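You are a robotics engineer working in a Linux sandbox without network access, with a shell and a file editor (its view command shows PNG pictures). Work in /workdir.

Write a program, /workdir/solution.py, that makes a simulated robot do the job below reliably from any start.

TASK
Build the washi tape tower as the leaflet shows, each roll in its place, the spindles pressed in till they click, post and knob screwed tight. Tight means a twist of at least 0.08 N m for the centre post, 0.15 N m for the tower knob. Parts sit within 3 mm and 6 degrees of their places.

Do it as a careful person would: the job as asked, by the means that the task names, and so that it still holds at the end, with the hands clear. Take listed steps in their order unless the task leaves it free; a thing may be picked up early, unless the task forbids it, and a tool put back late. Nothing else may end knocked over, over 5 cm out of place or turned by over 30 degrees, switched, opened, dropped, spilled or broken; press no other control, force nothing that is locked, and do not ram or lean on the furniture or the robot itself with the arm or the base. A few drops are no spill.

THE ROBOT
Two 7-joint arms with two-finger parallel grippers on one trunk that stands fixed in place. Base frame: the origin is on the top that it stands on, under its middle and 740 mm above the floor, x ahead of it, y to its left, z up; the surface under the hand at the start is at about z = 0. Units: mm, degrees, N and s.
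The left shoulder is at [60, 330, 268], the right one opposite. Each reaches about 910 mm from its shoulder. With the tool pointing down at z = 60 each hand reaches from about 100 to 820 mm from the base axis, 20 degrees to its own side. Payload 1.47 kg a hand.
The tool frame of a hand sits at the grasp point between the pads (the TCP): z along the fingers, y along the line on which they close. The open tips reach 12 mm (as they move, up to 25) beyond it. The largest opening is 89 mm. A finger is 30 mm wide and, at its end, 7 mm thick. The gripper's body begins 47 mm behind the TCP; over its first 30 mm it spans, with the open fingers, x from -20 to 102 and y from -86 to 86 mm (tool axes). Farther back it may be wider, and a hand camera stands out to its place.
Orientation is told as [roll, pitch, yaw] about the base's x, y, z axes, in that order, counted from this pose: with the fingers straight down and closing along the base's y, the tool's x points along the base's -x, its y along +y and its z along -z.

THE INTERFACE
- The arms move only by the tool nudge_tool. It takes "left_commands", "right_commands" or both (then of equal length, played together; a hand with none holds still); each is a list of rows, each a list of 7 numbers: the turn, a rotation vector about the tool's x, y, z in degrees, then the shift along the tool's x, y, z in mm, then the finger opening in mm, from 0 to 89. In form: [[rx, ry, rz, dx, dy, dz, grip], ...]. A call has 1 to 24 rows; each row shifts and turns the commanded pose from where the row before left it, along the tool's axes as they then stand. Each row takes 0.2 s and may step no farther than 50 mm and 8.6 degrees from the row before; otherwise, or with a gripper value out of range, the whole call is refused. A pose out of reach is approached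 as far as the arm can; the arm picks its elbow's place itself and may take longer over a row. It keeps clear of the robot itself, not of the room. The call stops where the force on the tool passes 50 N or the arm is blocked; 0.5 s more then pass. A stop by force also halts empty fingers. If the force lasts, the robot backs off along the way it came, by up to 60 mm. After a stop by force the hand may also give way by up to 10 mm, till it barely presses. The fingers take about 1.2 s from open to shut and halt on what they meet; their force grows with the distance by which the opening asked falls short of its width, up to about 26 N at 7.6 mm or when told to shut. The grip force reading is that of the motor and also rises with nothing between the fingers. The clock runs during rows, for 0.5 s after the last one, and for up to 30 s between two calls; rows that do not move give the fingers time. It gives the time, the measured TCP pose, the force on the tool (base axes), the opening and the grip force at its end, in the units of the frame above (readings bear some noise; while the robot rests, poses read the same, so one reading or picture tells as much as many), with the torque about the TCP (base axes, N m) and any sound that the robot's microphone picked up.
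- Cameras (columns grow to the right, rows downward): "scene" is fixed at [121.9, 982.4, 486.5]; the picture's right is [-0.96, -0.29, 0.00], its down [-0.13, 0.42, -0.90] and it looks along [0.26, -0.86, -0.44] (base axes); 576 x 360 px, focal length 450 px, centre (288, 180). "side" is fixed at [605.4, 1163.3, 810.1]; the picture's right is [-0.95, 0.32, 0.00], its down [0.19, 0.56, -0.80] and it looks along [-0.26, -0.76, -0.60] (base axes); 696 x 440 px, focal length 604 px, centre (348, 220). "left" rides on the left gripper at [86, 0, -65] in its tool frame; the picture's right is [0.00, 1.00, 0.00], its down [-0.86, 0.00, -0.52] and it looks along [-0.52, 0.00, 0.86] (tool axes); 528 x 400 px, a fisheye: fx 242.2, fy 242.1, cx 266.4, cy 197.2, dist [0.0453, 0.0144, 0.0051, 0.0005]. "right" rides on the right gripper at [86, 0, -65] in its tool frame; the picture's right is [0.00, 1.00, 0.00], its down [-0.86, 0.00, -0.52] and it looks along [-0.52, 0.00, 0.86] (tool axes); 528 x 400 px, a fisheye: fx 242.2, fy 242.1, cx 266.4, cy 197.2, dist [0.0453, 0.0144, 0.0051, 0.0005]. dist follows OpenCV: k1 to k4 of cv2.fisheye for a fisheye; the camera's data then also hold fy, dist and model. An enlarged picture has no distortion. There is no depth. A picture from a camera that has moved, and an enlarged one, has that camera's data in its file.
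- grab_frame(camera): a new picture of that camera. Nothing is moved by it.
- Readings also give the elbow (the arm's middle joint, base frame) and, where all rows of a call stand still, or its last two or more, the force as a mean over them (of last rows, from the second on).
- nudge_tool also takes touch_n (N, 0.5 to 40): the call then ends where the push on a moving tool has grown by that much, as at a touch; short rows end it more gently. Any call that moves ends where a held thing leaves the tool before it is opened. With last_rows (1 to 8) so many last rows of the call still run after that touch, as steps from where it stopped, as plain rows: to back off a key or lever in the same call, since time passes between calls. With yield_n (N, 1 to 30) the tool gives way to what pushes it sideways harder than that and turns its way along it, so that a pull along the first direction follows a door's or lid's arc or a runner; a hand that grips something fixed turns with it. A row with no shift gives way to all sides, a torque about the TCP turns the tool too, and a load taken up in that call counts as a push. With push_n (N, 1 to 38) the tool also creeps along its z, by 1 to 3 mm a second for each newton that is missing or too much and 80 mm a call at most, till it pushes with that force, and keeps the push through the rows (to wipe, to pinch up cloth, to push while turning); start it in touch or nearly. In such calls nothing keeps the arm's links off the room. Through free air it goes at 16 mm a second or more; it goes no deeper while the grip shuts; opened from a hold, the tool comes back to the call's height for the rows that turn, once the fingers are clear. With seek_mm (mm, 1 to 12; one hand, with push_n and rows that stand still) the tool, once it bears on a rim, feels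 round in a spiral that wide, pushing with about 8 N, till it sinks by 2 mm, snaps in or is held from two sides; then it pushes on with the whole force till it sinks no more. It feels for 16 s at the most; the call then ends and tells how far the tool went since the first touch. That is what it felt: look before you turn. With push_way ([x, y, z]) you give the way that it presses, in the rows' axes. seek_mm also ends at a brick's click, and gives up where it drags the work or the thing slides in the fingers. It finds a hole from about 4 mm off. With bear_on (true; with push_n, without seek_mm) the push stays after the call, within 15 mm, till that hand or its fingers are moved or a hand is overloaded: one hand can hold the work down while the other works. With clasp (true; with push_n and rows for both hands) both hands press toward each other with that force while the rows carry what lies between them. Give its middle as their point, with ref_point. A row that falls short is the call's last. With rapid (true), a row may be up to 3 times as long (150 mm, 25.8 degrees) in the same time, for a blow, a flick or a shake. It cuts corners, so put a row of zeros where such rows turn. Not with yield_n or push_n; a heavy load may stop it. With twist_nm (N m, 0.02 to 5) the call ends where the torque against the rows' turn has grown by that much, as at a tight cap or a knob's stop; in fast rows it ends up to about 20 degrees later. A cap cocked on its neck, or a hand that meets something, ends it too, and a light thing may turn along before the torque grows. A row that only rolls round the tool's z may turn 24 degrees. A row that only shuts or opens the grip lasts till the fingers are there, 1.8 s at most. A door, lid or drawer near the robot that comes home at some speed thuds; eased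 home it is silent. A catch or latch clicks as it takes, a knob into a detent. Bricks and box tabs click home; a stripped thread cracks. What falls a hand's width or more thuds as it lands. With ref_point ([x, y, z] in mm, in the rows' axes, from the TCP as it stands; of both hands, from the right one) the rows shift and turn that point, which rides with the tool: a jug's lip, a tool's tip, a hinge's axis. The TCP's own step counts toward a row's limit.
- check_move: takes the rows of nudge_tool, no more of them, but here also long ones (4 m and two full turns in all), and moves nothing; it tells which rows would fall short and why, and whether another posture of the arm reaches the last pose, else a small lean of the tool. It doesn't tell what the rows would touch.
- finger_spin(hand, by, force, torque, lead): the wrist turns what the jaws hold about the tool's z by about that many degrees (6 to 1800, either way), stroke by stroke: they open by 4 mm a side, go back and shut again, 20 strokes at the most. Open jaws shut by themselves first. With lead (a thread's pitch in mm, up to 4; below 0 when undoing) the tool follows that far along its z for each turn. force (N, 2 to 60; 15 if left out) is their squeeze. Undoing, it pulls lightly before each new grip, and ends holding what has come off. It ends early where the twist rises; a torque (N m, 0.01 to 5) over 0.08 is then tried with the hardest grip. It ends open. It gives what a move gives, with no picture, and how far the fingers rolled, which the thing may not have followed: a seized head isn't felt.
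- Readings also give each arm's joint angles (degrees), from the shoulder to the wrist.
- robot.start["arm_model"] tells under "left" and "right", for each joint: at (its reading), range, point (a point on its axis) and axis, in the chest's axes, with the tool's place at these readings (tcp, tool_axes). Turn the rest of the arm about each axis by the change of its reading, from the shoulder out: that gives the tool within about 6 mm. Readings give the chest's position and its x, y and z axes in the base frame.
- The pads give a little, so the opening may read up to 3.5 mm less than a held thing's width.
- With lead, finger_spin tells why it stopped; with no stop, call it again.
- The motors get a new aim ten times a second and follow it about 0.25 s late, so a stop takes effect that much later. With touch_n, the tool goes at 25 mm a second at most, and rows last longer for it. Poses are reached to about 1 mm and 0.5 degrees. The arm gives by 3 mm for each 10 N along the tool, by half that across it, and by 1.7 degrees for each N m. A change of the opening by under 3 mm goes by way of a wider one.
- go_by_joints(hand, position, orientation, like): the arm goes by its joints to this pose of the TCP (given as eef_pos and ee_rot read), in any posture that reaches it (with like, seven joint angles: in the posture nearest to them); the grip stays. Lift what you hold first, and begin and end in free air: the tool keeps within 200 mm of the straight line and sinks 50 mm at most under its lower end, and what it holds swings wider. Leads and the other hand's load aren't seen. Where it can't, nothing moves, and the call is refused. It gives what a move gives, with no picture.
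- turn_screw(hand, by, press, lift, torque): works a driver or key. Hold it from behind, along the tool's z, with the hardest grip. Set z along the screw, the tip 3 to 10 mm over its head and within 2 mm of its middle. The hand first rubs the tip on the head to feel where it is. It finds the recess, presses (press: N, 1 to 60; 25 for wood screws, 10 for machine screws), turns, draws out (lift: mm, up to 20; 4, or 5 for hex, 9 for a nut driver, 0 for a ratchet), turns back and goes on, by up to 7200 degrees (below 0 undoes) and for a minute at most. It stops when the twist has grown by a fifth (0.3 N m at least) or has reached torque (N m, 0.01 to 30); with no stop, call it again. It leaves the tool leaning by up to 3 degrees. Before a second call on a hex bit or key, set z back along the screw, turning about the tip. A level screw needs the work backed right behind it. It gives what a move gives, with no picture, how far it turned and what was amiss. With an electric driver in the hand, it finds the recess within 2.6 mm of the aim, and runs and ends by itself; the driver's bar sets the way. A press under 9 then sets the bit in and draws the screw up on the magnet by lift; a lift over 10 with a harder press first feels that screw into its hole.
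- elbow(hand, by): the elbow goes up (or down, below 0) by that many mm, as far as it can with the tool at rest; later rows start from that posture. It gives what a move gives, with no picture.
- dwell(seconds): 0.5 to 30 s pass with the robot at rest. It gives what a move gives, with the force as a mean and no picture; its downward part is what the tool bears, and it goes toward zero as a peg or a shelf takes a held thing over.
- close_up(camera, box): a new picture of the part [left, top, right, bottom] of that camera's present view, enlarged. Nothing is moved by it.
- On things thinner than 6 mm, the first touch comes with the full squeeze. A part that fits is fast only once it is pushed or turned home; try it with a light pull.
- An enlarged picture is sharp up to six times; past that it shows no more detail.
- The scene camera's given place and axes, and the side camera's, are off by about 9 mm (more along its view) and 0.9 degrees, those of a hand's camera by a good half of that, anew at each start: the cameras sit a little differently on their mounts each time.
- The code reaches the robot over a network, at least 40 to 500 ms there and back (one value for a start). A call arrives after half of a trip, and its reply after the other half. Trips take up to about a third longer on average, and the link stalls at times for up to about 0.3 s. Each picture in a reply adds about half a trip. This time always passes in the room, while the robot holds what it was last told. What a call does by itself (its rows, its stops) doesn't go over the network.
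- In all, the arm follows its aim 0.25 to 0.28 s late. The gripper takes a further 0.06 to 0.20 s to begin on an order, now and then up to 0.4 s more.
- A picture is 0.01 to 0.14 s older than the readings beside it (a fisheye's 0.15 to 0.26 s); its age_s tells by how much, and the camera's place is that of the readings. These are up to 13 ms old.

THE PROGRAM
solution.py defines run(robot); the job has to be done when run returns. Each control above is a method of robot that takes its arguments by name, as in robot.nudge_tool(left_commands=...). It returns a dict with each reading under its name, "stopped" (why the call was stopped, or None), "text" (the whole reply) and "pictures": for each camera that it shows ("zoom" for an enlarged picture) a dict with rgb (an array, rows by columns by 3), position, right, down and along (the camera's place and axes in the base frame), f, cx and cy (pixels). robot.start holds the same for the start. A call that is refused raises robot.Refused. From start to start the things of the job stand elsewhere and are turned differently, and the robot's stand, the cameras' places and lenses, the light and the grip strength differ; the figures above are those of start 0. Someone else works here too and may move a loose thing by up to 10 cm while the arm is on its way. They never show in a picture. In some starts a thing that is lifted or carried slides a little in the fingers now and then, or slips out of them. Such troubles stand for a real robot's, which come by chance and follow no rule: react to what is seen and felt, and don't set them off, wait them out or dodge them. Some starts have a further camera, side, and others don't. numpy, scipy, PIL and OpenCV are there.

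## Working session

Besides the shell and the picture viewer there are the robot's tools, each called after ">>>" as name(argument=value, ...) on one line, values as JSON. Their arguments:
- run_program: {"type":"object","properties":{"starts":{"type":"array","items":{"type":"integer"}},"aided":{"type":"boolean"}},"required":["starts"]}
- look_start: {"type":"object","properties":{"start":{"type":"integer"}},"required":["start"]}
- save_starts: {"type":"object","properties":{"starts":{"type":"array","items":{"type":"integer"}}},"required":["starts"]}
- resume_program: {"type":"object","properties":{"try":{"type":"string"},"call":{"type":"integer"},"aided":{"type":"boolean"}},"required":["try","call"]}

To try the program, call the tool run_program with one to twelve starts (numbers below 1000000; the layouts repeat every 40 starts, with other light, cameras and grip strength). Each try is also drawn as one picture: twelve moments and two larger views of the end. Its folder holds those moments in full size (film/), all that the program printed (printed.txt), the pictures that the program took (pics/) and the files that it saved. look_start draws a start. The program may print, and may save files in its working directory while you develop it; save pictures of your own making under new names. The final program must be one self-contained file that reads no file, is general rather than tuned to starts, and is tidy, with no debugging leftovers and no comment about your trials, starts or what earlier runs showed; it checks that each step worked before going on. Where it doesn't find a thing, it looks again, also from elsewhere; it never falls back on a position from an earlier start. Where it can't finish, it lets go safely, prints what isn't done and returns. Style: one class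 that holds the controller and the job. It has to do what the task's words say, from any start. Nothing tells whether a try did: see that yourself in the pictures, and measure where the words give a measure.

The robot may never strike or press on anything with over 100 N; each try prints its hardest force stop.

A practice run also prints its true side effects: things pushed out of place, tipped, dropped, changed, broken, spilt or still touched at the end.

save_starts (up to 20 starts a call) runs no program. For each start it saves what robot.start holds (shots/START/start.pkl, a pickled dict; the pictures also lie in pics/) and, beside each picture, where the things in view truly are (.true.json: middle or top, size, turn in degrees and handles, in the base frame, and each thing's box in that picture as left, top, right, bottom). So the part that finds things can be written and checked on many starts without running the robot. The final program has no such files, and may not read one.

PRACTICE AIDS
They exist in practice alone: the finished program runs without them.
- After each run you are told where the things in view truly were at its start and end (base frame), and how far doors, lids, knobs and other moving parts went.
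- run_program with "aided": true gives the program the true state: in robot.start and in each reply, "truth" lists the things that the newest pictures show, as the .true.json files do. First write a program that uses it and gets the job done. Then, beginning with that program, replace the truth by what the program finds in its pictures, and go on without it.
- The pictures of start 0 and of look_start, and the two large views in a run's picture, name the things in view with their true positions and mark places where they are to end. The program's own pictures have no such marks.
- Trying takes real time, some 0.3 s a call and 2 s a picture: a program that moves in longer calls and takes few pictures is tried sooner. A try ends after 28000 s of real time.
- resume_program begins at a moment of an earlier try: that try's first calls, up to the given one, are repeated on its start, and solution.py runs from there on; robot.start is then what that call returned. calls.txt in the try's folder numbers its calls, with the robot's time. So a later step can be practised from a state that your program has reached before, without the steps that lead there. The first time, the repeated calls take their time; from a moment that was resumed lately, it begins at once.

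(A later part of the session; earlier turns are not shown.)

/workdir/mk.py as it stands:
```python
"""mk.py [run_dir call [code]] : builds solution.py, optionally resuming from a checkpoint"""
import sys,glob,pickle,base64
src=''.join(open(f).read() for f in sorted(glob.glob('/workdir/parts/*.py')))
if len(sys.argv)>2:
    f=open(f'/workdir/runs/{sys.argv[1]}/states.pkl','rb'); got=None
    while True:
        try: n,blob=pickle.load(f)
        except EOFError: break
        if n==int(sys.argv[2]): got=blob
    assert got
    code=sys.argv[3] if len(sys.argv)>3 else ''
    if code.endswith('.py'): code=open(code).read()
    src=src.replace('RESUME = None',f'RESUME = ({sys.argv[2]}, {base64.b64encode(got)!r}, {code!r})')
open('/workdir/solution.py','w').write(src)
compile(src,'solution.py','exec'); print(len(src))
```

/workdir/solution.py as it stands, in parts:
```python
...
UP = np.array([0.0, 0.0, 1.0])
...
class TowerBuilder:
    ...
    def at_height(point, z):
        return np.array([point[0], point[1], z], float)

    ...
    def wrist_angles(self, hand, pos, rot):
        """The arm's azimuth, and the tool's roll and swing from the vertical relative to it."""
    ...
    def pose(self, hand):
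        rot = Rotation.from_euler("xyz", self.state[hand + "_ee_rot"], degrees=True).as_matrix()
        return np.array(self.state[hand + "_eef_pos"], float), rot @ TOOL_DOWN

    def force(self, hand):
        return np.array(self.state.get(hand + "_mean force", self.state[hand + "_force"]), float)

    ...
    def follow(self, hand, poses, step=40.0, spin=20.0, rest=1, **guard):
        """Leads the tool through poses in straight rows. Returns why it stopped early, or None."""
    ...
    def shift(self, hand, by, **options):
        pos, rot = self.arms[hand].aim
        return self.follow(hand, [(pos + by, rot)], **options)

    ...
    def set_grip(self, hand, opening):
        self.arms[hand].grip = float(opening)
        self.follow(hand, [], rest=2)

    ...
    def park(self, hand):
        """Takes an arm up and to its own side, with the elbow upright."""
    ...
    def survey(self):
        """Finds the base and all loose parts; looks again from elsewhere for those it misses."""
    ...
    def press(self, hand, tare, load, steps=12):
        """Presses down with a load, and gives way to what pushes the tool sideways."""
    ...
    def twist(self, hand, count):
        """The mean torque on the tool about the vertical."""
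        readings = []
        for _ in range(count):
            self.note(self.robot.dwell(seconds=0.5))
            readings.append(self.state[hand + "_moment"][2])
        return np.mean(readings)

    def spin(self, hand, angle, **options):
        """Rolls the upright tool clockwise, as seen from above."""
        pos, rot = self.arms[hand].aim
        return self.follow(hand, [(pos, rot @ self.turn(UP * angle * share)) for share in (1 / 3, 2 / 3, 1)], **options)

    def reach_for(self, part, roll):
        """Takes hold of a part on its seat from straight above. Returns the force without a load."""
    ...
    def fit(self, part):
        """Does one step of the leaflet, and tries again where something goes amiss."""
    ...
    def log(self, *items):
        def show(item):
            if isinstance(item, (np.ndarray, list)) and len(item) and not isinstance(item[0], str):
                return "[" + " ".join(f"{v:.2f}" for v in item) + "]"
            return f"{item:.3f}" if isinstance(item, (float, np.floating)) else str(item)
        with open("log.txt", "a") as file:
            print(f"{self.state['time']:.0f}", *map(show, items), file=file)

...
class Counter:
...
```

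View /workdir/runs/018_start2/film.png

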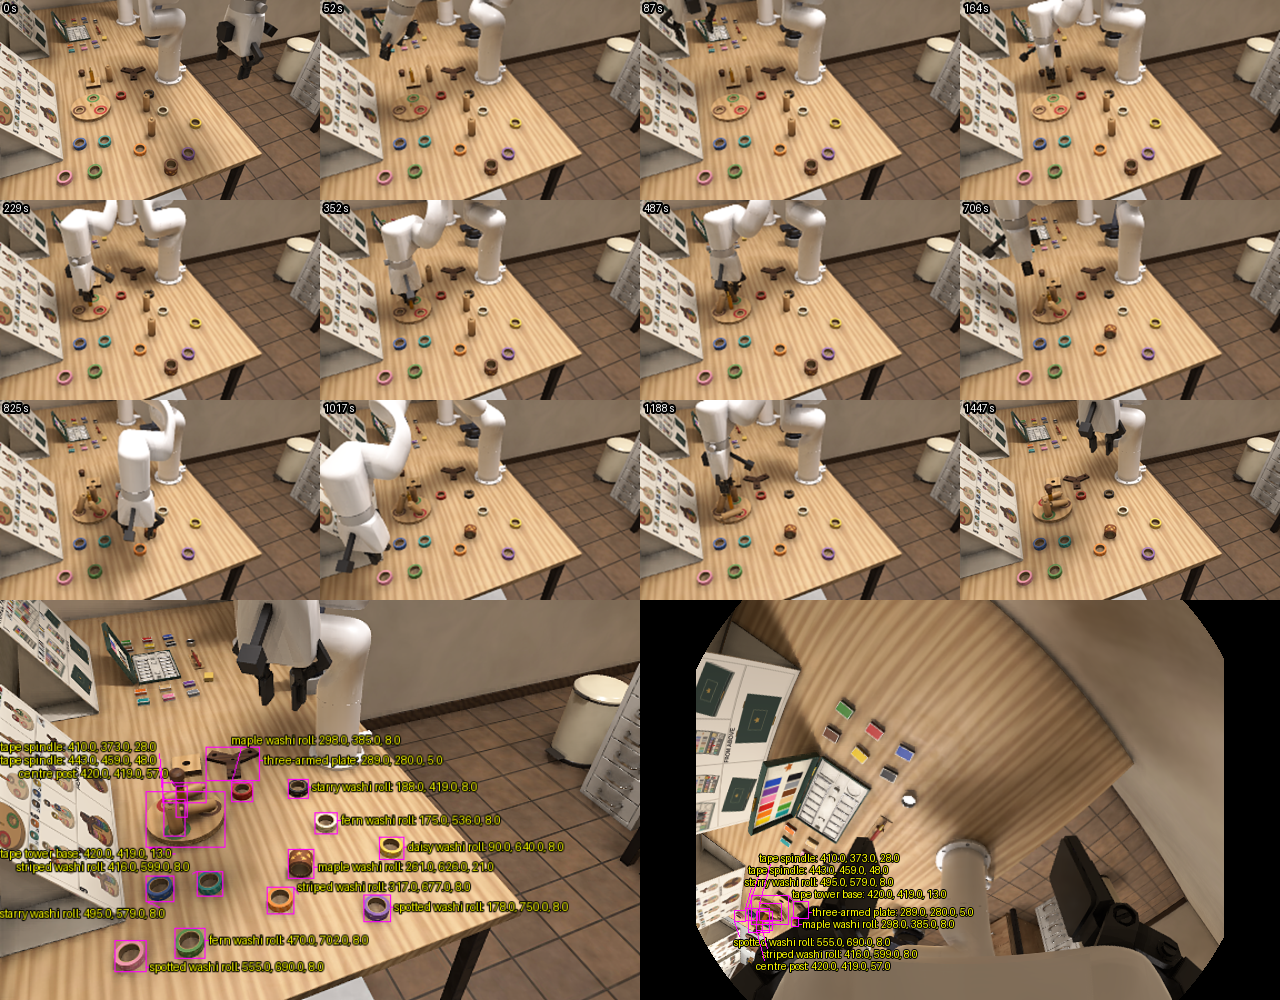

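```bash
cd /workdir && grep -v press runs/018_start2/log.txt | sed -n 14,60p | cut -c1-420 | sed 's/| plate z0.0 y-13.0//; s/| spindle.*t90//'
```

```text
1253 stroke [423.70 420.90 128.30] [-0.09 -0.37 0.21] None
1253 TRUTH 4 base z0.0 y-174.0  | post z15.0 y-163.0  
1271 stroke [422.90 419.70 128.40] [-0.45 -0.65 -0.12] None
1271 TRUTH 5 base z1.0 y141.0  | post z16.0 y152.0  
1288 stroke [421.60 419.10 126.30] [-3.71 0.63 3.76] None
1288 TRUTH 6 base z0.0 y140.0  | post z15.0 y151.0  
1313 slow [422.10 418.20 125.90] -139.898 time: 1313.2
left_eef_pos: [422.1, 418.2, 125.9]
left_ee_rot: [-0.1, -0.1, 53.8]
left_force: [0.3, -0.2, 0.3]
left_moment: [0.01, -0.01, 0.01]
left_finger_gap: 27.6
left_grasp_force: 28.2
left_joint angles: [-25.0, -9.9, 11.4, 145.8, 2.8, 43.7, -142.0]
left_elbow: [65.2, 320.1, 566.5]
right_eef_pos: [265.4, -575.3, 329.7]
right_ee_rot: [-0.1, 0.0, 130.3]
right_force: [1.0, 0.3, 0.3]
right_moment: 
1313 TRUTH snug base z0.0 y130.0  | post z15.0 y142.0  
1334 tight 3.000 0.080 turned 23.907 False [0.04 -0.01 0.03] [-0.18 -0.66 -0.23] [421.60 417.20 125.90] 0.025
1334 TRUTH 3.0 0.08 base z0.0 y129.0  | post z15.0 y140.0  
1353 tight 3.000 0.120 turned 23.934 False [0.01 -0.03 0.05] [0.46 0.89 -0.66] [422.50 417.00 126.00] 0.003
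1353 TRUTH 3.0 0.12 base z0.0 y122.0  | post z15.0 y133.0  
1373 tight 3.000 0.170 turned 23.462 False [0.02 0.00 0.12] [0.22 0.03 0.33] [422.60 416.40 126.00] 0.115
1373 TRUTH 3.0 0.17 base z0.0 y112.0  | post z15.0 y124.0  
1401 tight 0.000 0.170 turned 23.965 False [-0.04 0.00 0.00] [-0.14 -0.48 -3.45] [422.70 416.90 126.60] -0.020
1401 TRUTH 0.0 0.17 base z0.0 y89.0  | post z15.0 y101.0  
1419 tight 7.000 0.170 turned 5.453 True [-0.02 -0.07 -0.01] [0.76 0.88 1.50] [423.90 417.40 126.60] -0.040
1419 TRUTH 7.0 0.17 base z0.0 y89.0  | post z15.0 y100.0  
1437 tight 10.000 0.170 turned 1.917 True [0.01 0.01 -0.02] [-0.50 0.20 0.89] [423.60 417.60 125.00] -0.020
1437 TRUTH 10.0 0.17 base z0.0 y90.0  | post z15.0 y102.0  
1441 TRUTH end base z0.0 y90.0  | post z15.0 y102.0  
```

```bash
cd /workdir && cat > exp2.py <<'E'


class Experiment(TowerBuilder):
    def note(self, reply):
        if reply.get("heard"): self.log("HEARD", reply["heard"], [l for l in reply["text"].splitlines() if "heard" in l])
        return super().note(reply)

    def screw(self, part):
        tare = self.reach_for(part, 140.0); hand = part.hand
        z = self.pose(hand)[0][2]
        roll = lambda: self.wrist_angles(hand, *self.pose(hand))[1]
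        def regrip(z, to=140.0):
            self.follow(hand, [(self.pose(hand)[0], self.arms[hand].aim[1])], rest=0)
            self.set_grip(hand, part.width + 9.0)
            self.spin(hand, self.wrist_angles(hand, *self.arms[hand].aim)[1] - to, rest=0)
            self.shift(hand, (z - self.pose(hand)[0][2]) * UP, rest=3)
            tare = self.force(hand)
            self.set_grip(hand, 0.0)
            self.follow(hand, [], rest=3)
            return tare
        total = 0
        for stroke in range(5 if part.kind == "post" else 7):
            self.press(hand, tare, 6.0)
            stopped = self.spin(hand, 270.0 if part.kind == "post" else 290.0, rest=0, twist_nm=0.055)
            total += 140 - roll()
            self.log("stroke", total, self.pose(hand)[0], self.force(hand) - tare, bool(stopped))
            z -= 0.78
            tare = regrip(z)
        self.press(hand, tare, 6.0)
        stopped = self.spin(hand, 140.0, spin=4.0, rest=0, twist_nm=0.05)
        total += 140 - roll()
        self.log("slow", total, self.pose(hand)[0], self.force(hand) - tare, bool(stopped))
        z -= 0.3
        def test(limit, speed, load, sign=1, far=20.0):
            nonlocal tare
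            if abs(self.pose(hand)[0][2] - z) > 1.5 or abs(roll()) > 130: tare = regrip(z, 60.0)
            self.press(hand, tare, load)
            before = roll()
            stopped = self.spin(hand, sign * far, spin=speed, rest=0, twist_nm=limit)
            self.log("tight", part.kind, "limit", limit, "speed", speed, "turned", before - roll(), bool(stopped), "M", self.state[hand + "_moment"][2], "F", self.force(hand) - tare, self.pose(hand)[0], self.twist(hand, 3))
            return stopped
        for limit in (0.08, 0.12, 0.15, 0.18, 0.22, 0.26, 0.32, 0.4):
            if not test(limit, 1.0, 8.0) and not test(limit, 1.0, 8.0):
                break
        for limit in (0.12, 0.18, 0.24):
            test(limit, 0.3, 8.0, far=6.0)
        for limit in (0.18, 0.24, 0.32):
            test(limit, 5.0, 8.0, far=20.0)
        if part.kind == "knob":
            for limit in (0.06, 0.09, 0.12, 0.15, 0.18, 0.22):
                if not test(limit, 0.5, 8.0, -1, 10.0):
                    break
        part.fast = True
        self.press(hand, tare, 0.0)
        self.base.pos = self.at_height(self.pose(hand)[0], 0.0)

    def click(self, part, tare):
        super().click(part, tare)
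        if part.ring == "red" and self.base.pos[1] < 50:
            self.press(part.hand, tare, 0.0)
            for k in range(8):
                self.shift(part.hand, 1.5 * UP, rest=3)
                self.log("LIFT", self.pose(part.hand)[0], self.force(part.hand) - tare, self.state[part.hand + "_moment"])
            self.shift(part.hand, -12 * UP, step=1.0, rest=3)
            self.press(part.hand, tare, 7.0)


def run(robot):
    builder = Experiment(Counter(robot))
    builder.park("right"); builder.park("left"); builder.survey()
    for part in builder.parts:
        if "roll" not in part.kind:
            builder.fit(part)
E
python3 mk.py && cat exp2.py >> solution.py && python3 -c "import solution"
```

```text
75766
```

>>> run_program(starts=[2,3])

```text
start 2: the program ran to its end; ended at 1671 s after 893 calls; force stops 0; side effects: none; picture: runs/019_start2/film.png
truly, at the start (base frame, mm): tape tower base middle [425.0, 412.0, 13.0], turned -81.0 degrees; three-armed plate middle [199.0, 244.0, 5.0], turned -16.0 degrees; maple washi roll middle [298.0, 385.0, 8.0], turned 10.0 degrees; striped washi roll middle [317.0, 677.0, 8.0], turned -102.0 degrees; daisy washi roll middle [90.0, 640.0, 8.0], turned 65.0 degrees; spotted washi roll middle [555.0, 690.0, 8.0], turned 123.0 degrees; fern washi roll middle [470.0, 702.0, 8.0], turned -179.0 degrees; striped washi roll middle [416.0, 599.0, 8.0], turned 122.0 degrees; starry washi roll middle [495.0, 579.0, 8.0], turned 68.0 degrees; spotted washi roll middle [178.0, 750.0, 8.0], turned 53.0 degrees; maple washi roll middle [253.0, 780.0, 15.0], turned 129.0 degrees; fern washi roll middle [175.0, 536.0, 8.0], turned 178.0 degrees; starry washi roll middle [188.0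, 419.0, 8.0], turned 16.0 degrees; centre post middle [387.0, 258.0, 46.0], turned -98.0 degrees; tape spindle middle [255.0, 623.0, 41.0], turned -87.0 degrees; tape spindle middle [229.0, 499.0, 41.0], turned -12.0 degrees
truly, at the end (base frame, mm): tape tower base middle [418.0, 415.0, 13.0], turned -134.0 degrees; three-armed plate middle [420.0, 423.0, 85.0], turned -12.0 degrees; maple washi roll middle [298.0, 385.0, 8.0], turned 10.0 degrees; striped washi roll middle [317.0, 677.0, 8.0], turned -102.0 degrees; daisy washi roll middle [90.0, 640.0, 8.0], turned 65.0 degrees; spotted washi roll middle [555.0, 690.0, 8.0], turned 123.0 degrees; fern washi roll middle [470.0, 702.0, 8.0], turned -179.0 degrees; striped washi roll middle [416.0, 599.0, 8.0], turned 122.0 degrees; starry washi roll middle [495.0, 579.0, 8.0], turned 68.0 degrees; spotted washi roll middle [178.0, 750.0, 8.0], turned 53.0 degrees; maple washi roll middle [253.0, 780.0, 15.0], turned 129.0 degrees; fern washi roll middle [175.0, 536.0, 8.0], turned 178.0 degrees; starry washi roll middle [188.0, 419.0, 8.0], turned 16.0 degrees; centre post middle [418.0, 415.0, 57.0], turned -125.0 degrees; tape spindle middle [429.0, 459.0, 47.0], turned 110.0 degrees; tape spindle middle [374.0, 401.0, 48.0], turned -40.0 degrees
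centre post: the base is not where it was seen
knob: the base is not where it was seen
knob: the base is not to be seen
knob: the base is not to be seen
knob: the base is not to be seen

start 3: the program crashed; ended at 2453 s after 1388 calls; force stops 0; side effects: none; picture: runs/019_start3/film.png
truly, at the start (base frame, mm): tape tower base middle [386.0, 15.0, 13.0], turned -90.0 degrees; three-armed plate middle [170.0, -176.0, 5.0], turned -7.0 degrees; maple washi roll middle [387.0, 376.0, 8.0], turned 16.0 degrees; striped washi roll middle [182.0, 104.0, 8.0], turned 74.0 degrees; daisy washi roll middle [304.0, 391.0, 8.0], turned -93.0 degrees; spotted washi roll middle [368.0, -120.0, 8.0], turned -68.0 degrees; fern washi roll middle [420.0, 132.0, 8.0], turned 69.0 degrees; striped washi roll middle [364.0, 201.0, 8.0], turned -72.0 degrees; starry washi roll middle [500.0, 80.0, 8.0], turned -95.0 degrees; spotted washi roll middle [327.0, 266.0, 8.0], turned -176.0 degrees; maple washi roll middle [196.0, -41.0, 15.0], turned -136.0 degrees; fern washi roll middle [226.0, 350.0, 8.0], turned 26.0 degrees; starry washi roll middle [97.0, 138.0, 8.0], turned -39.0 degrees; centre post middle [470.0, -119.0, 46.0], turned -81.0 degrees; tape spindle middle [402.0, -181.0, 41.0], turned -136.0 degrees; tape spindle middle [300.0, 140.0, 41.0], turned 35.0 degrees
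truly, at the end (base frame, mm): tape tower base middle [392.0, 1.0, 13.0], turned -143.0 degrees; three-armed plate middle [397.0, -7.0, 85.0], turned -142.0 degrees; maple washi roll middle [387.0, 376.0, 8.0], turned 16.0 degrees; striped washi roll middle [182.0, 104.0, 8.0], turned 74.0 degrees; daisy washi roll middle [304.0, 391.0, 8.0], turned -93.0 degrees; spotted washi roll middle [368.0, -120.0, 8.0], turned -68.0 degrees; fern washi roll middle [420.0, 132.0, 8.0], turned 69.0 degrees; striped washi roll middle [364.0, 201.0, 8.0], turned -72.0 degrees; starry washi roll middle [500.0, 80.0, 8.0], turned -95.0 degrees; spotted washi roll middle [327.0, 266.0, 8.0], turned -176.0 degrees; maple washi roll middle [196.0, -41.0, 15.0], turned -136.0 degrees; fern washi roll middle [226.0, 350.0, 8.0], turned 26.0 degrees; starry washi roll middle [97.0, 138.0, 8.0], turned -39.0 degrees; centre post middle [392.0, 1.0, 57.0], turned -130.0 degrees; tape spindle middle [420.0, -36.0, 47.0], turned -130.0 degrees; tape spindle middle [346.0, -5.0, 48.0], turned -93.0 degrees
knob: it does not go in
knob: it does not go in
knob: the left arm was stopped: stopped in row 1 (left hand): the held thing left the tool; the commanded pose is now the measured one
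knob: it does not go in
knob: it is not where it was seen
knob: it does not go in
knob: it is not where it was seen
knob: it does not go in
knob: the left arm was stopped: stopped in row 8 (left hand): the held thing left the tool; the commanded pose is now the measured one
knob: the base is not where it was seen
Traceback (most recent call last):
  File "solution.py", line 1520, in run
    builder.fit(part)
    ~~~~~~~~~~~^^^^^^
  File "solution.py", line 1374, in fit
    raise LookupError("it could not be fitted")
LookupError: it could not be fitted
```

```bash
cd /workdir; for n in 2 3; do echo "== $n"; grep -E "tight|slow|HEARD|LIFT|TROUBLE|stroke" runs/019_start$n/log.txt | cut -c1-150 | grep -v "stroke.*False"; done
```

```text
== 2
307 slow 1425.142 [420.10 407.70 74.10] [-0.19 -0.92 0.95] True
316 tight post limit 0.080 speed 1.000 turned 2.697 True M 0.010 F [-1.79 -0.52 0.35] [420.30 407.70 73.80] -0.020
328 tight post limit 0.120 speed 1.000 turned 7.251 True M 0.000 F [-1.19 -0.62 1.75] [420.30 408.10 73.60] 0.013
342 tight post limit 0.150 speed 1.000 turned 19.702 False M 0.170 F [1.01 -1.92 6.55] [421.10 407.40 73.80] 0.127
351 tight post limit 0.150 speed 1.000 turned 19.681 False M 0.110 F [0.41 -0.32 6.65] [421.70 407.10 73.60] 0.080
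363 tight post limit 0.120 speed 0.300 turned 6.232 False M 0.050 F [3.01 -3.62 4.65] [421.80 407.00 73.50] 0.013
376 tight post limit 0.180 speed 0.300 turned 5.678 True M 0.030 F [-0.39 0.18 0.55] [422.20 406.70 73.40] -0.013
390 tight post limit 0.240 speed 0.300 turned 5.936 False M 0.150 F [-3.59 -1.42 11.25] [423.30 406.50 73.20] 0.127
397 tight post limit 0.180 speed 5.000 turned 19.683 False M 0.200 F [2.61 -1.32 6.95] [424.30 405.70 73.00] 0.160
403 tight post limit 0.240 speed 5.000 turned 19.467 False M 0.120 F [0.81 -4.32 5.65] [423.40 404.00 72.70] 0.117
410 tight post limit 0.320 speed 5.000 turned 20.048 False M 0.180 F [-3.69 -4.82 8.65] [421.80 404.80 71.80] 0.107
417 TROUBLE centre post the base is not where it was seen [421.30 403.60 160.30] 26.100 
482 HEARD snap ['heard: snap']
532 HEARD snap ['heard: snap']
606 HEARD snap ['heard: snap']
674 HEARD pop ['heard: pop']
676 HEARD snap ['heard: snap']
912 slow 2170.530 [413.70 413.50 127.70] [2.98 -2.08 3.22] False
923 tight knob limit 0.080 speed 1.000 turned 11.660 True M 0.000 F [-1.32 0.62 0.92] [413.80 413.00 127.60] 0.020
934 tight knob limit 0.120 speed 1.000 turned 5.611 True M -0.020 F [-0.72 -0.38 0.32] [413.90 413.00 127.60] -0.003
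944 tight knob limit 0.150 speed 1.000 turned 6.752 True M -0.030 F [0.18 -0.18 0.32] [413.70 413.00 127.60] 0.000
956 tight knob limit 0.180 speed 1.000 turned 4.706 True M -0.050 F [-1.52 -0.08 0.52] [413.70 413.00 127.50] -0.017
964 tight knob limit 0.220 speed 1.000 turned 0.861 True M -0.010 F [-0.72 0.82 -0.28] [413.80 413.20 127.50] 0.003
975 tight knob limit 0.260 speed 1.000 turned 3.888 True M 0.130 F [-1.52 -0.48 0.22] [413.60 413.20 127.50] 0.060
990 tight knob limit 0.320 speed 1.000 turned 19.599 False M 0.220 F [0.48 -0.28 3.12] [413.90 413.30 125.40] 0.093
1014 tight knob limit 0.320 speed 1.000 turned 19.218 False M 0.220 F [0.59 -0.23 4.06] [413.70 412.40 125.90] 0.103
1030 tight knob limit 0.120 speed 0.300 turned 0.007 True M 0.010 F [1.43 -0.21 0.67] [414.30 413.00 128.80] 0.020
1038 tight knob limit 0.180 speed 0.300 turned 0.101 True M 0.050 F [-0.57 0.09 -0.13] [414.40 413.10 128.80] 0.010
1047 tight knob limit 0.240 speed 0.300 turned 1.741 True M 0.040 F [0.03 -0.21 -0.43] [414.50 412.70 128.80] 0.033
1055 tight knob limit 0.180 speed 5.000 turned 1.290 True M 0.010 F [-0.97 0.09 0.27] [414.80 413.10 128.70] -0.003
1063 tight knob limit 0.240 speed 5.000 turned 6.393 True M -0.050 F [-0.77 -0.51 0.47] [415.70 414.40 128.40] -0.027
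1072 tight knob limit 0.320 speed 5.000 turned 19.394 False M 0.210 F [-0.17 -0.71 3.97] [416.60 414.00 127.20] 0.090
1074 HEARD pop ['heard: pop']
1079 tight knob limit 0.060 speed 0.500 turned -0.137 True M 0.040 F [-0.87 0.99 0.87] [416.70 414.20 127.20] 0.027
1087 tight knob limit 0.090 speed 0.500 turned -0.137 True M 0.030 F [-0.87 -0.11 -0.13] [416.90 414.10 127.20] 0.010
1093 tight knob limit 0.120 speed 0.500 turned -0.153 True M -0.030 F [-0.27 -0.31 0.07] [417.00 414.10 127.20] -0.000
1096 HEARD pop ['heard: pop']
1101 tight knob limit 0.150 speed 0.500 turned -0.359 True M 0.040 F [0.33 -0.01 -0.23] [417.10 414.30 127.20] 0.033
1104 HEARD pop ['heard: pop']
1110 tight knob limit 0.180 speed 0.500 turned -1.354 True M 0.030 F [-0.67 -1.11 0.17] [417.20 414.30 127.20] 0.033
1118 tight knob limit 0.220 speed 0.500 turned -1.013 True M 0.000 F [0.03 -0.61 -0.53] [417.30 414.30 127.20] 0.007
1122 TROUBLE knob the base is not where it was seen [418.30 415.80 176.50] 37.700 poppoppop
1272 TROUBLE knob the base is not to be seen [399.70 -99.70 321.20] 47.100 poppoppop
1431 TROUBLE knob the base is not to be seen [400.20 -99.60 319.50] 57.500 poppoppop
1585 TROUBLE knob the base is not to be seen [401.70 -101.00 320.20] 67.700 poppoppop
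== 3
307 slow 1426.702 [386.90 11.10 72.30] [0.16 0.03 0.55] True
317 tight post limit 0.080 speed 1.000 turned 3.177 True M -0.010 F [-0.74 0.63 -0.05] [387.00 11.20 72.30] -0.033
329 tight post limit 0.120 speed 1.000 turned 9.667 True M -0.070 F [-0.34 0.83 0.25] [387.20 11.10 72.30] -0.050
342 tight post limit 0.150 speed 1.000 turned 14.074 True M -0.080 F [-0.44 -0.37 0.85] [387.90 10.90 72.20] -0.037
356 tight post limit 0.180 speed 1.000 turned 19.141 False M 0.110 F [0.46 -1.17 5.75] [389.30 9.90 72.10] 0.120
369 tight post limit 0.180 speed 1.000 turned 20.399 False M 0.060 F [-2.04 0.93 7.65] [388.80 8.90 71.30] 0.067
379 tight post limit 0.120 speed 0.300 turned 4.350 True M 0.000 F [-0.14 0.23 1.25] [388.50 8.90 71.20] 0.017
390 tight post limit 0.180 speed 0.300 turned 1.753 True M -0.030 F [-0.34 -0.17 0.25] [388.70 8.60 71.10] -0.010
404 tight post limit 0.240 speed 0.300 turned 5.685 False M 0.120 F [-1.14 0.33 6.05] [389.20 7.90 71.10] 0.073
413 tight post limit 0.180 speed 5.000 turned 20.035 False M 0.080 F [-2.54 1.63 6.55] [387.70 7.70 70.20] 0.093
432 tight post limit 0.240 speed 5.000 turned 19.920 False M 0.120 F [0.44 -1.59 2.98] [388.50 7.30 71.80] 0.067
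440 tight post limit 0.320 speed 5.000 turned 19.800 False M 0.010 F [1.84 -3.49 5.88] [389.90 5.90 71.40] -0.003
501 HEARD snap ['heard: snap']
568 HEARD snap ['heard: snap']
666 HEARD snap ['heard: snap']
678 LIFT [364.60 47.80 78.00] [-0.02 -0.20 -2.96] [0.09 0.05 -0.03]
679 LIFT [364.60 48.10 79.60] [0.34 -0.24 -2.80] [0.11 0.05 0.02]
681 LIFT [365.50 47.90 80.50] [0.52 -0.22 -2.80] [0.13 0.01 -0.06]
683 LIFT [365.30 47.80 82.00] [0.60 -0.17 -3.05] [0.13 0.03 -0.01]
684 LIFT [365.10 47.90 83.00] [0.21 -0.02 -3.16] [0.13 0.01 -0.03]
686 LIFT [365.00 47.90 85.20] [0.32 -0.37 -3.10] [0.10 0.10 -0.02]
688 LIFT [365.20 48.80 86.30] [0.13 -0.03 -3.22] [0.11 0.02 -0.01]
689 LIFT [365.00 48.80 88.40] [-0.15 -0.22 -3.13] [0.10 0.04 0.02]
949 TROUBLE knob it does not go in [382.80 7.80 137.40] 27.800 
1086 TROUBLE knob it does not go in [383.30 7.70 137.90] 27.800 
1135 TROUBLE knob the left arm was stopped: stopped in row 1 (left hand): the held thing left the tool; the commanded pose is now the measured one [31
1354 TROUBLE knob it does not go in [373.70 20.60 136.00] 28.100 
1393 TROUBLE knob it is not where it was seen [321.20 -239.30 90.40] 47.200 
1582 TROUBLE knob it does not go in [374.80 21.00 135.40] 27.900 
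1621 TROUBLE knob it is not where it was seen [321.90 -240.10 90.80] 47.700 
1801 TROUBLE knob it does not go in [384.50 8.10 137.40] 27.600 
1850 TROUBLE knob the left arm was stopped: stopped in row 8 (left hand): the held thing left the tool; the commanded pose is now the measured one [35
2114 slow 2168.228 [391.30 2.20 127.00] [1.61 0.84 3.42] False
2128 tight knob limit 0.080 speed 1.000 turned 19.630 False M 0.060 F [-0.09 1.54 6.12] [391.60 2.30 126.20] 0.033
2134 tight knob limit 0.080 speed 1.000 turned 2.372 True M 0.030 F [0.31 -0.26 0.22] [391.60 2.30 126.10] 0.013
2148 tight knob limit 0.120 speed 1.000 turned 6.098 True M -0.050 F [0.41 0.44 1.12] [392.10 2.30 125.80] -0.027
2157 tight knob limit 0.150 speed 1.000 turned 1.403 True M -0.010 F [1.11 1.84 0.12] [392.00 2.30 125.80] -0.007
2167 tight knob limit 0.180 speed 1.000 turned 4.306 True M 0.020 F [-0.19 0.44 0.32] [392.30 2.10 125.40] 0.010
2189 tight knob limit 0.220 speed 1.000 turned 11.886 True M -0.040 F [0.01 -0.27 -0.25] [392.40 2.00 126.90] -0.027
2198 tight knob limit 0.260 speed 1.000 turned 1.178 True M 0.030 F [-0.39 0.13 -0.05] [392.50 2.00 126.90] -0.003
2202 HEARD pop ['heard: pop']
2214 tight knob limit 0.320 speed 1.000 turned 19.483 False M 0.150 F [0.61 -0.07 0.65] [392.00 2.00 125.10] 0.093
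2233 tight knob limit 0.320 speed 1.000 turned 1.556 True M 0.040 F [0.63 0.63 0.03] [393.10 2.10 127.00] 0.020
2246 tight knob limit 0.400 speed 1.000 turned 19.508 False M 0.130 F [-1.37 -1.37 2.53] [392.50 1.90 125.10] 0.053
2270 tight knob limit 0.400 speed 1.000 turned 19.568 False M 0.180 F [-0.68 -0.35 4.12] [392.40 2.00 125.40] 0.103
2283 HEARD pop ['heard: pop']
2295 tight knob limit 0.120 speed 0.300 turned 5.282 False M 0.130 F [1.30 2.00 3.78] [392.90 1.90 125.40] 0.077
2320 tight knob limit 0.180 speed 0.300 turned 5.905 False M 0.140 F [1.51 -1.40 3.19] [393.10 2.00 127.30] 0.067
2320 HEARD pop ['heard: pop']
2332 tight knob limit 0.240 speed 0.300 turned 5.722 False M 0.120 F [-0.39 0.70 6.69] [393.20 1.50 125.90] 0.093
2338 tight knob limit 0.180 speed 5.000 turned 1.843 True M -0.070 F [-0.29 0.70 0.19] [393.10 1.70 125.50] -0.037
2358 tight knob limit 0.240 speed 5.000 turned 18.441 True M -0.110 F [-0.50 0.75 1.08] [394.20 2.00 125.30] -0.047
2377 tight knob limit 0.320 speed 5.000 turned 19.732 False M 0.120 F [-0.29 0.13 2.10] [393.80 2.50 125.70] 0.073
2395 tight knob limit 0.060 speed 0.500 turned -0.183 True M 0.010 F [-0.78 0.80 0.34] [393.50 2.70 126.90] 0.010
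2404 tight knob limit 0.090 speed 0.500 turned -0.383 True M 0.030 F [0.52 0.80 0.24] [393.80 2.70 126.70] 0.020
2413 tight knob limit 0.120 speed 0.500 turned -0.530 True M 0.010 F [0.42 1.50 0.14] [393.70 2.50 126.50] -0.017
2422 tight knob limit 0.150 speed 0.500 turned -0.801 True M 0.020 F [0.42 1.30 1.14] [393.60 2.60 126.20] 0.043
2432 tight knob limit 0.180 speed 0.500 turned -1.900 True M 0.020 F [-0.28 0.90 0.14] [393.60 2.40 125.90] 0.020
2446 tight knob limit 0.220 speed 0.500 turned -4.752 True M -0.040 F [0.02 -1.20 0.34] [393.30 2.00 125.60] -0.010
2452 TROUBLE knob the base is not where it was seen [392.60 3.20 176.30] 37.400 poppoppop
```

```bash
cd /workdir && awk '$1>=655 && $1<=690' runs/019_start2/log.txt | cut -c1-120; echo; awk '$1>=1072 && $1<=1110' runs/019_start2/log.txt | cut -c1-120;  echo; awk '($1>=2198 && $1<=2214) || ($1>=2270 && $1<=2290)|| ($1>=2310 && $1<=2322)' runs/019_start3/log.txt | cut -c1-120; echo;  awk '$1>=1122 && $1<=1290' runs/019_start2/log.txt | cut -c1-120
```

```text
656       [0.24 -0.04 12.19] [0.30 -0.22 0.17]
658       [0.44 -0.24 10.79] [0.00 0.21 0.05]
659       [0.54 -0.14 8.29] [0.08 0.30 -0.25]
661       [0.34 -0.24 7.29] [0.21 0.03 -0.12]
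662       [-0.66 0.36 6.29] [0.32 0.12 -0.36]
664       [0.54 -0.14 4.09] [0.28 -0.12 -0.10]
665       [0.50 -0.09 1.94] [0.10 -0.25 -0.18]
667       [-0.46 0.26 0.49] [0.40 -0.21 0.12]
668       [-0.46 0.26 0.49] [-0.12 0.07 -0.23]
670       [-0.46 0.26 0.49] [0.22 -0.30 -0.03]
671       [-0.66 0.16 -0.71] [0.27 -0.06 -0.01]
671      press [446.30 407.70 112.90] [0.27 -0.06 -0.01] 
673      press [446.50 407.70 111.90] [0.39 0.35 -0.20] 
674      press [446.50 407.70 111.90] [0.49 0.06 0.10] 
674 HEARD pop ['heard: pop']
676      press [446.90 408.60 110.20] [-0.35 -0.77 1.46] pop
676 HEARD snap ['heard: snap']
678      press [446.90 407.90 110.20] [0.00 0.86 2.56] popsnap
678      press [446.90 407.90 110.20] [0.00 0.86 2.56] popsnap
679      press [446.70 407.60 110.20] [0.16 0.12 0.79] popsnap
679 seated [-0.20 0.11 0.40] popsnap
683   tower [416.38 409.38 0.20] [0.01 -0.16 0.07] 114.895 q 0.636
683 inspect plate [0.07 0.20 -0.02] q 0.719
683 checkpoint 403
683 plan knob left lean 0.000 heading -45.000 21.331
689 pick knob [419.89 172.91 0.01] [-1.61 1.71 0.01] q 0.521

1072 tight knob limit 0.320 speed 5.000 turned 19.394 False M 0.210 F [-0.17 -0.71 3.97] [416.60 414.00 127.20] 0.090
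1072      press [416.60 414.00 127.20] [-0.03 0.13 2.91] 
1074      press [416.70 414.00 127.20] [-2.22 -0.53 7.53] 
1074 HEARD pop ['heard: pop']
1079 tight knob limit 0.060 speed 0.500 turned -0.137 True M 0.040 F [-0.87 0.99 0.87] [416.70 414.20 127.20] 0.027
1079      press [416.80 414.10 127.20] [-0.92 0.15 0.10] pop
1080      press [416.90 414.20 127.20] [-2.85 -0.70 4.71] pop
1082      press [416.90 414.10 127.20] [-4.05 0.97 8.36] pop
1087 tight knob limit 0.090 speed 0.500 turned -0.137 True M 0.030 F [-0.87 -0.11 -0.13] [416.90 414.10 127.20] 0.010
1087      press [416.90 414.10 127.20] [-0.44 -0.16 -0.13] pop
1088      press [417.00 414.20 127.20] [-3.68 -0.84 6.25] pop
1093 tight knob limit 0.120 speed 0.500 turned -0.153 True M -0.030 F [-0.27 -0.31 0.07] [417.00 414.10 127.20] -0.000
1093      press [417.00 414.10 127.20] [-0.48 -0.23 0.11] pop
1094      press [417.20 414.40 127.30] [-3.37 -2.73 5.48] pop
1096      press [417.20 414.30 127.20] [-4.23 -1.86 7.17] pop
1096 HEARD pop ['heard: pop']
1101 tight knob limit 0.150 speed 0.500 turned -0.359 True M 0.040 F [0.33 -0.01 -0.23] [417.10 414.30 127.20] 0.033
1101      press [417.10 414.30 127.20] [-0.89 -0.42 0.20] poppop
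1102      press [417.20 414.20 127.20] [-1.60 0.63 3.64] poppop
1104      press [417.20 414.30 127.20] [-4.01 -1.29 7.12] poppop
1104 HEARD pop ['heard: pop']
1110 tight knob limit 0.180 speed 0.500 turned -1.354 True M 0.030 F [-0.67 -1.11 0.17] [417.20 414.30 127.20] 0.033
1110      press [417.20 414.30 127.20] [-0.78 -0.58 0.21] poppoppop

2198 tight knob limit 0.260 speed 1.000 turned 1.178 True M 0.030 F [-0.39 0.13 -0.05] [392.50 2.00 126.90] -0.003
2198      press [392.50 2.00 126.90] [0.06 0.07 0.21] 
2200      press [392.50 2.00 126.80] [-1.67 2.25 4.95] 
2202      press [392.60 1.90 126.80] [-2.23 3.50 8.01] 
2202 HEARD pop ['heard: pop']
2214 tight knob limit 0.320 speed 1.000 turned 19.483 False M 0.150 F [0.61 -0.07 0.65] [392.00 2.00 125.10] 0.093
2270 tight knob limit 0.400 speed 1.000 turned 19.568 False M 0.180 F [-0.68 -0.35 4.12] [392.40 2.00 125.40] 0.103
2279      press [392.50 2.10 126.90] [-0.54 1.71 0.06] pop
2281      press [392.50 2.00 126.80] [-1.84 3.12 4.80] pop
2283      press [392.50 1.90 126.80] [-2.28 4.28 7.53] pop
2283 HEARD pop ['heard: pop']
2320 tight knob limit 0.180 speed 0.300 turned 5.905 False M 0.140 F [1.51 -1.40 3.19] [393.10 2.00 127.30] 0.067
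2320      press [393.10 2.00 127.30] [1.20 -0.32 3.18] poppop
2320 HEARD pop ['heard: pop']
2322      press [393.10 1.70 127.30] [-0.30 2.43 8.90] poppoppop

1122   tower [417.54 414.08 0.11] [0.24 -0.22 0.11] 113.863 q 0.270
1122 TROUBLE knob the base is not where it was seen [418.30 415.80 176.50] 37.700 poppoppop
1122 checkpoint 670
1134 base [455.85 553.02 -0.08] 0.273 0.151 [0.16 0.01 0.17]
1145 base [453.60 564.28 0.11] 0.278 0.241 [0.03 -0.53 0.16]
1156 base [417.73 414.06 0.66] 0.197 0.431 [0.44 -0.23 0.11]
1168 base [356.58 -111.55 0.19] 0.121 0.150 [0.19 0.19 0.22]
1184 base [417.61 413.76 0.18] 0.262 0.685 [0.20 -0.32 0.28]
1194 base [351.01 -103.44 0.06] 0.134 0.140 [0.20 0.16 0.18]
1209 base [450.25 562.84 0.03] 0.277 0.242 [-0.27 -0.06 0.19]
1224 base [391.50 -240.11 -0.31] 0.186 0.252 [0.06 0.02 0.02]
1245 base [458.89 612.07 -0.48] 0.278 0.254 [0.17 0.05 -0.20]
1260 base [417.94 414.00 -0.12] 0.208 0.647 [0.13 -0.24 0.28]
1272 base [394.20 -293.69 -0.11] 0.192 0.310 [0.05 0.01 0.01]
1272 TROUBLE knob the base is not to be seen [399.70 -99.70 321.20] 47.100 poppoppop
1272 checkpoint 728
```

```bash
cd /workdir && awk '$1>=700 && $1<=880' runs/019_start3/log.txt | cut -c1-110 | head -90
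```

```text
700      press [364.30 50.00 77.10] [0.23 0.75 0.53] snap
700 seated [-0.09 -0.06 -0.84] snap
705   tower [383.37 8.51 0.02] [-0.84 1.25 0.12] -5.268 q 0.660
705 inspect spindle in the red ring [0.01 -0.01 -0.15] q 0.469
705 checkpoint 371
713 check left [172.95 -158.81 26.50] left hand would fall short: row 19, 20, 21 (row 19: the arm would meet t
713 check left [191.52 -202.86 26.50] left hand would fall short: row 15, 16, 17 (row 15: the arm would meet t
713 check left [144.09 -196.92 26.50] left hand would fall short: row 14, 15, 16, 17 (row 14: the arm would me
713 check left [144.09 -196.92 26.50] left hand would fall short: row 14, 15, 16, 17 (row 14: the arm would me
713 check left [191.52 -202.86 26.50] left hand would fall short: row 15, 16, 17 (row 15: the arm would meet t
713 plan plate left lean 0.000 heading 82.863 16.976
728 pick plate [168.77 -185.22 0.10] [-0.74 0.97 0.10] q 0.723
737 gripped 30.000 28.100 [-26.27 0.00 26.00]
749      try [0.72 0.92 0.01] [0.06 -0.27 -0.04] 0.620
749      try [0.32 0.89 0.40] [0.07 -0.57 -0.03] 0.622
749      try [0.30 0.91 0.43] [0.08 -0.58 -0.05] 0.622
749   tower [383.67 7.37 0.09] [0.30 -1.14 0.06] -5.168 q 0.638
752       [-0.85 -0.13 19.74] [0.00 0.00 0.00]
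753       [-0.05 -0.23 17.74] [0.11 0.00 -0.39]
755       [-0.05 -0.43 16.44] [-0.10 -0.18 0.01]
757       [-0.05 -0.23 14.34] [0.24 -0.21 -0.64]
758       [0.25 0.87 13.14] [-0.32 -0.33 -0.45]
760       [0.05 -0.13 11.14] [0.07 -0.15 -0.20]
762       [-0.15 -0.23 9.94] [0.00 0.01 -0.69]
764       [-0.05 0.77 7.84] [0.17 -0.05 -0.27]
765       [-0.55 -0.23 7.04] [-0.10 -0.06 -0.12]
767       [-0.25 -0.33 5.34] [0.07 -0.01 -0.22]
769       [-0.25 -0.63 3.74] [0.18 -0.22 -0.40]
770       [0.15 0.17 1.34] [0.04 0.12 -0.16]
772       [-0.05 0.27 0.14] [0.14 -0.08 -0.38]
772      press [409.10 6.30 111.20] [0.14 -0.08 -0.38] 
774      press [409.10 6.40 110.30] [0.38 -0.07 -0.34] 
775      press [409.10 6.40 110.30] [0.00 -0.23 -0.33] 
777      press [409.20 6.20 109.10] [0.07 -0.01 -0.30] 
779      press [409.10 6.00 106.90] [0.07 -0.13 0.20] 
780      press [409.10 6.00 106.90] [0.00 0.23 0.57] 
782      press [409.30 5.90 106.90] [0.10 -0.13 2.53] 
782      press [409.30 5.90 106.90] [0.10 -0.13 2.53] 
784      press [409.30 5.90 106.90] [0.22 -0.27 2.85] 
786      press [409.20 5.90 106.90] [0.10 -0.16 0.27] 
786 seated [0.05 -0.13 -0.24] 
791   tower [383.36 7.30 0.04] [-0.30 -0.08 -0.05] -5.123 q 0.676
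791 inspect plate [0.34 -0.27 -0.08] q 0.730
791 checkpoint 421
798 plan knob right lean 0.000 heading 15.000 21.827
805 pick knob [498.85 -255.29 -0.00] [-1.43 1.16 -0.00] q 0.564
814 gripped 27.800 27.300 [0.51 -0.00 35.60]
820      try [-0.44 -0.63 -0.01] [-0.01 -0.20 -0.00] 0.562
820      try [0.82 -0.58 -0.80] [-0.05 0.09 -0.00] 0.555
820      try [0.70 -0.59 -0.73] [-0.05 0.04 -0.00] 0.563
820   tower [383.47 8.52 -0.07] [0.10 1.23 -0.11] -5.298 q 0.669
823       [1.09 -0.19 8.61] [0.00 0.00 0.00]
825       [0.09 0.21 6.81] [0.19 -0.03 -0.35]
826       [-0.01 0.21 5.61] [0.12 0.20 -0.03]
828       [-0.21 -0.79 3.51] [-0.35 0.01 -0.39]
830       [0.24 0.35 2.91] [-0.15 0.37 0.87]
832       [0.29 0.41 2.91] [-0.85 -0.66 4.53]
832   tower [383.57 8.89 -0.12] [0.11 0.36 -0.05] -5.242 q 0.667
832      try [0.31 0.08 0.01] [0.01 -0.30 0.00] 0.553
832      try [3.38 0.21 -1.65] [0.02 1.31 -0.00] 0.539
832      try [0.79 0.08 -0.04] [-0.02 1.08 0.00] 0.544
832 contact [0.48 0.18 9.02] 9.000
835       [0.38 -0.22 5.90] [-0.17 0.03 -0.01]
837       [0.18 -0.22 4.80] [-0.01 0.18 -0.18]
839       [0.23 0.02 3.00] [0.19 0.21 0.40]
840       [0.07 0.17 3.00] [0.37 -0.72 4.19]
840   tower [383.40 8.57 -0.03] [-0.17 -0.31 0.08] -5.237 q 0.689
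840      try [-0.33 -0.01 0.01] [0.02 -0.05 0.00] 0.555
840      try [0.32 -0.04 -0.10] [0.01 1.64 -0.00] 0.563
840      try [0.26 -0.05 -0.08] [0.02 1.56 -0.00] 0.565
840 contact [-0.02 0.28 9.03] 9.000
844       [0.17 -0.28 6.00] [-0.15 0.25 -0.22]
846       [-0.73 0.02 4.30] [-0.25 0.28 -0.32]
848       [0.37 -0.28 2.80] [0.10 0.00 1.02]
849       [0.47 -0.08 2.80] [-0.82 -1.07 4.87]
849   tower [383.45 8.62 -0.06] [0.05 0.05 -0.03] -5.221 q 0.668
849      try [-0.16 0.18 0.00] [0.00 -0.31 -0.00] 0.540
849      try [0.99 0.14 -0.46] [0.01 1.59 -0.00] 0.538
849      try [1.19 0.17 -0.54] [0.02 1.89 -0.00] 0.538
849 contact [0.41 -0.37 8.86] 9.000
853       [-0.52 -0.59 5.70] [0.05 0.11 0.15]
855       [0.52 -0.84 3.59] [-0.23 0.23 -0.26]
856       [-0.38 -0.74 2.79] [0.07 0.00 0.67]
858       [-0.09 0.07 2.89] [-1.40 -2.16 5.25]
858   tower [383.49 8.57 0.02] [0.03 -0.05 0.08] -5.271 q 0.671
858      try [-0.12 -0.02 0.00] [-0.02 -0.27 0.00] 0.563
858      try [1.23 -0.10 -0.49] [-0.01 2.01 -0.00] 0.555
858      try [1.41 -0.13 -0.55] [-0.00 2.30 0.00] 0.554
858 contact [-0.04 0.62 8.87] 9.000
862       [0.05 0.26 5.59] [0.00 0.29 -0.12]
```

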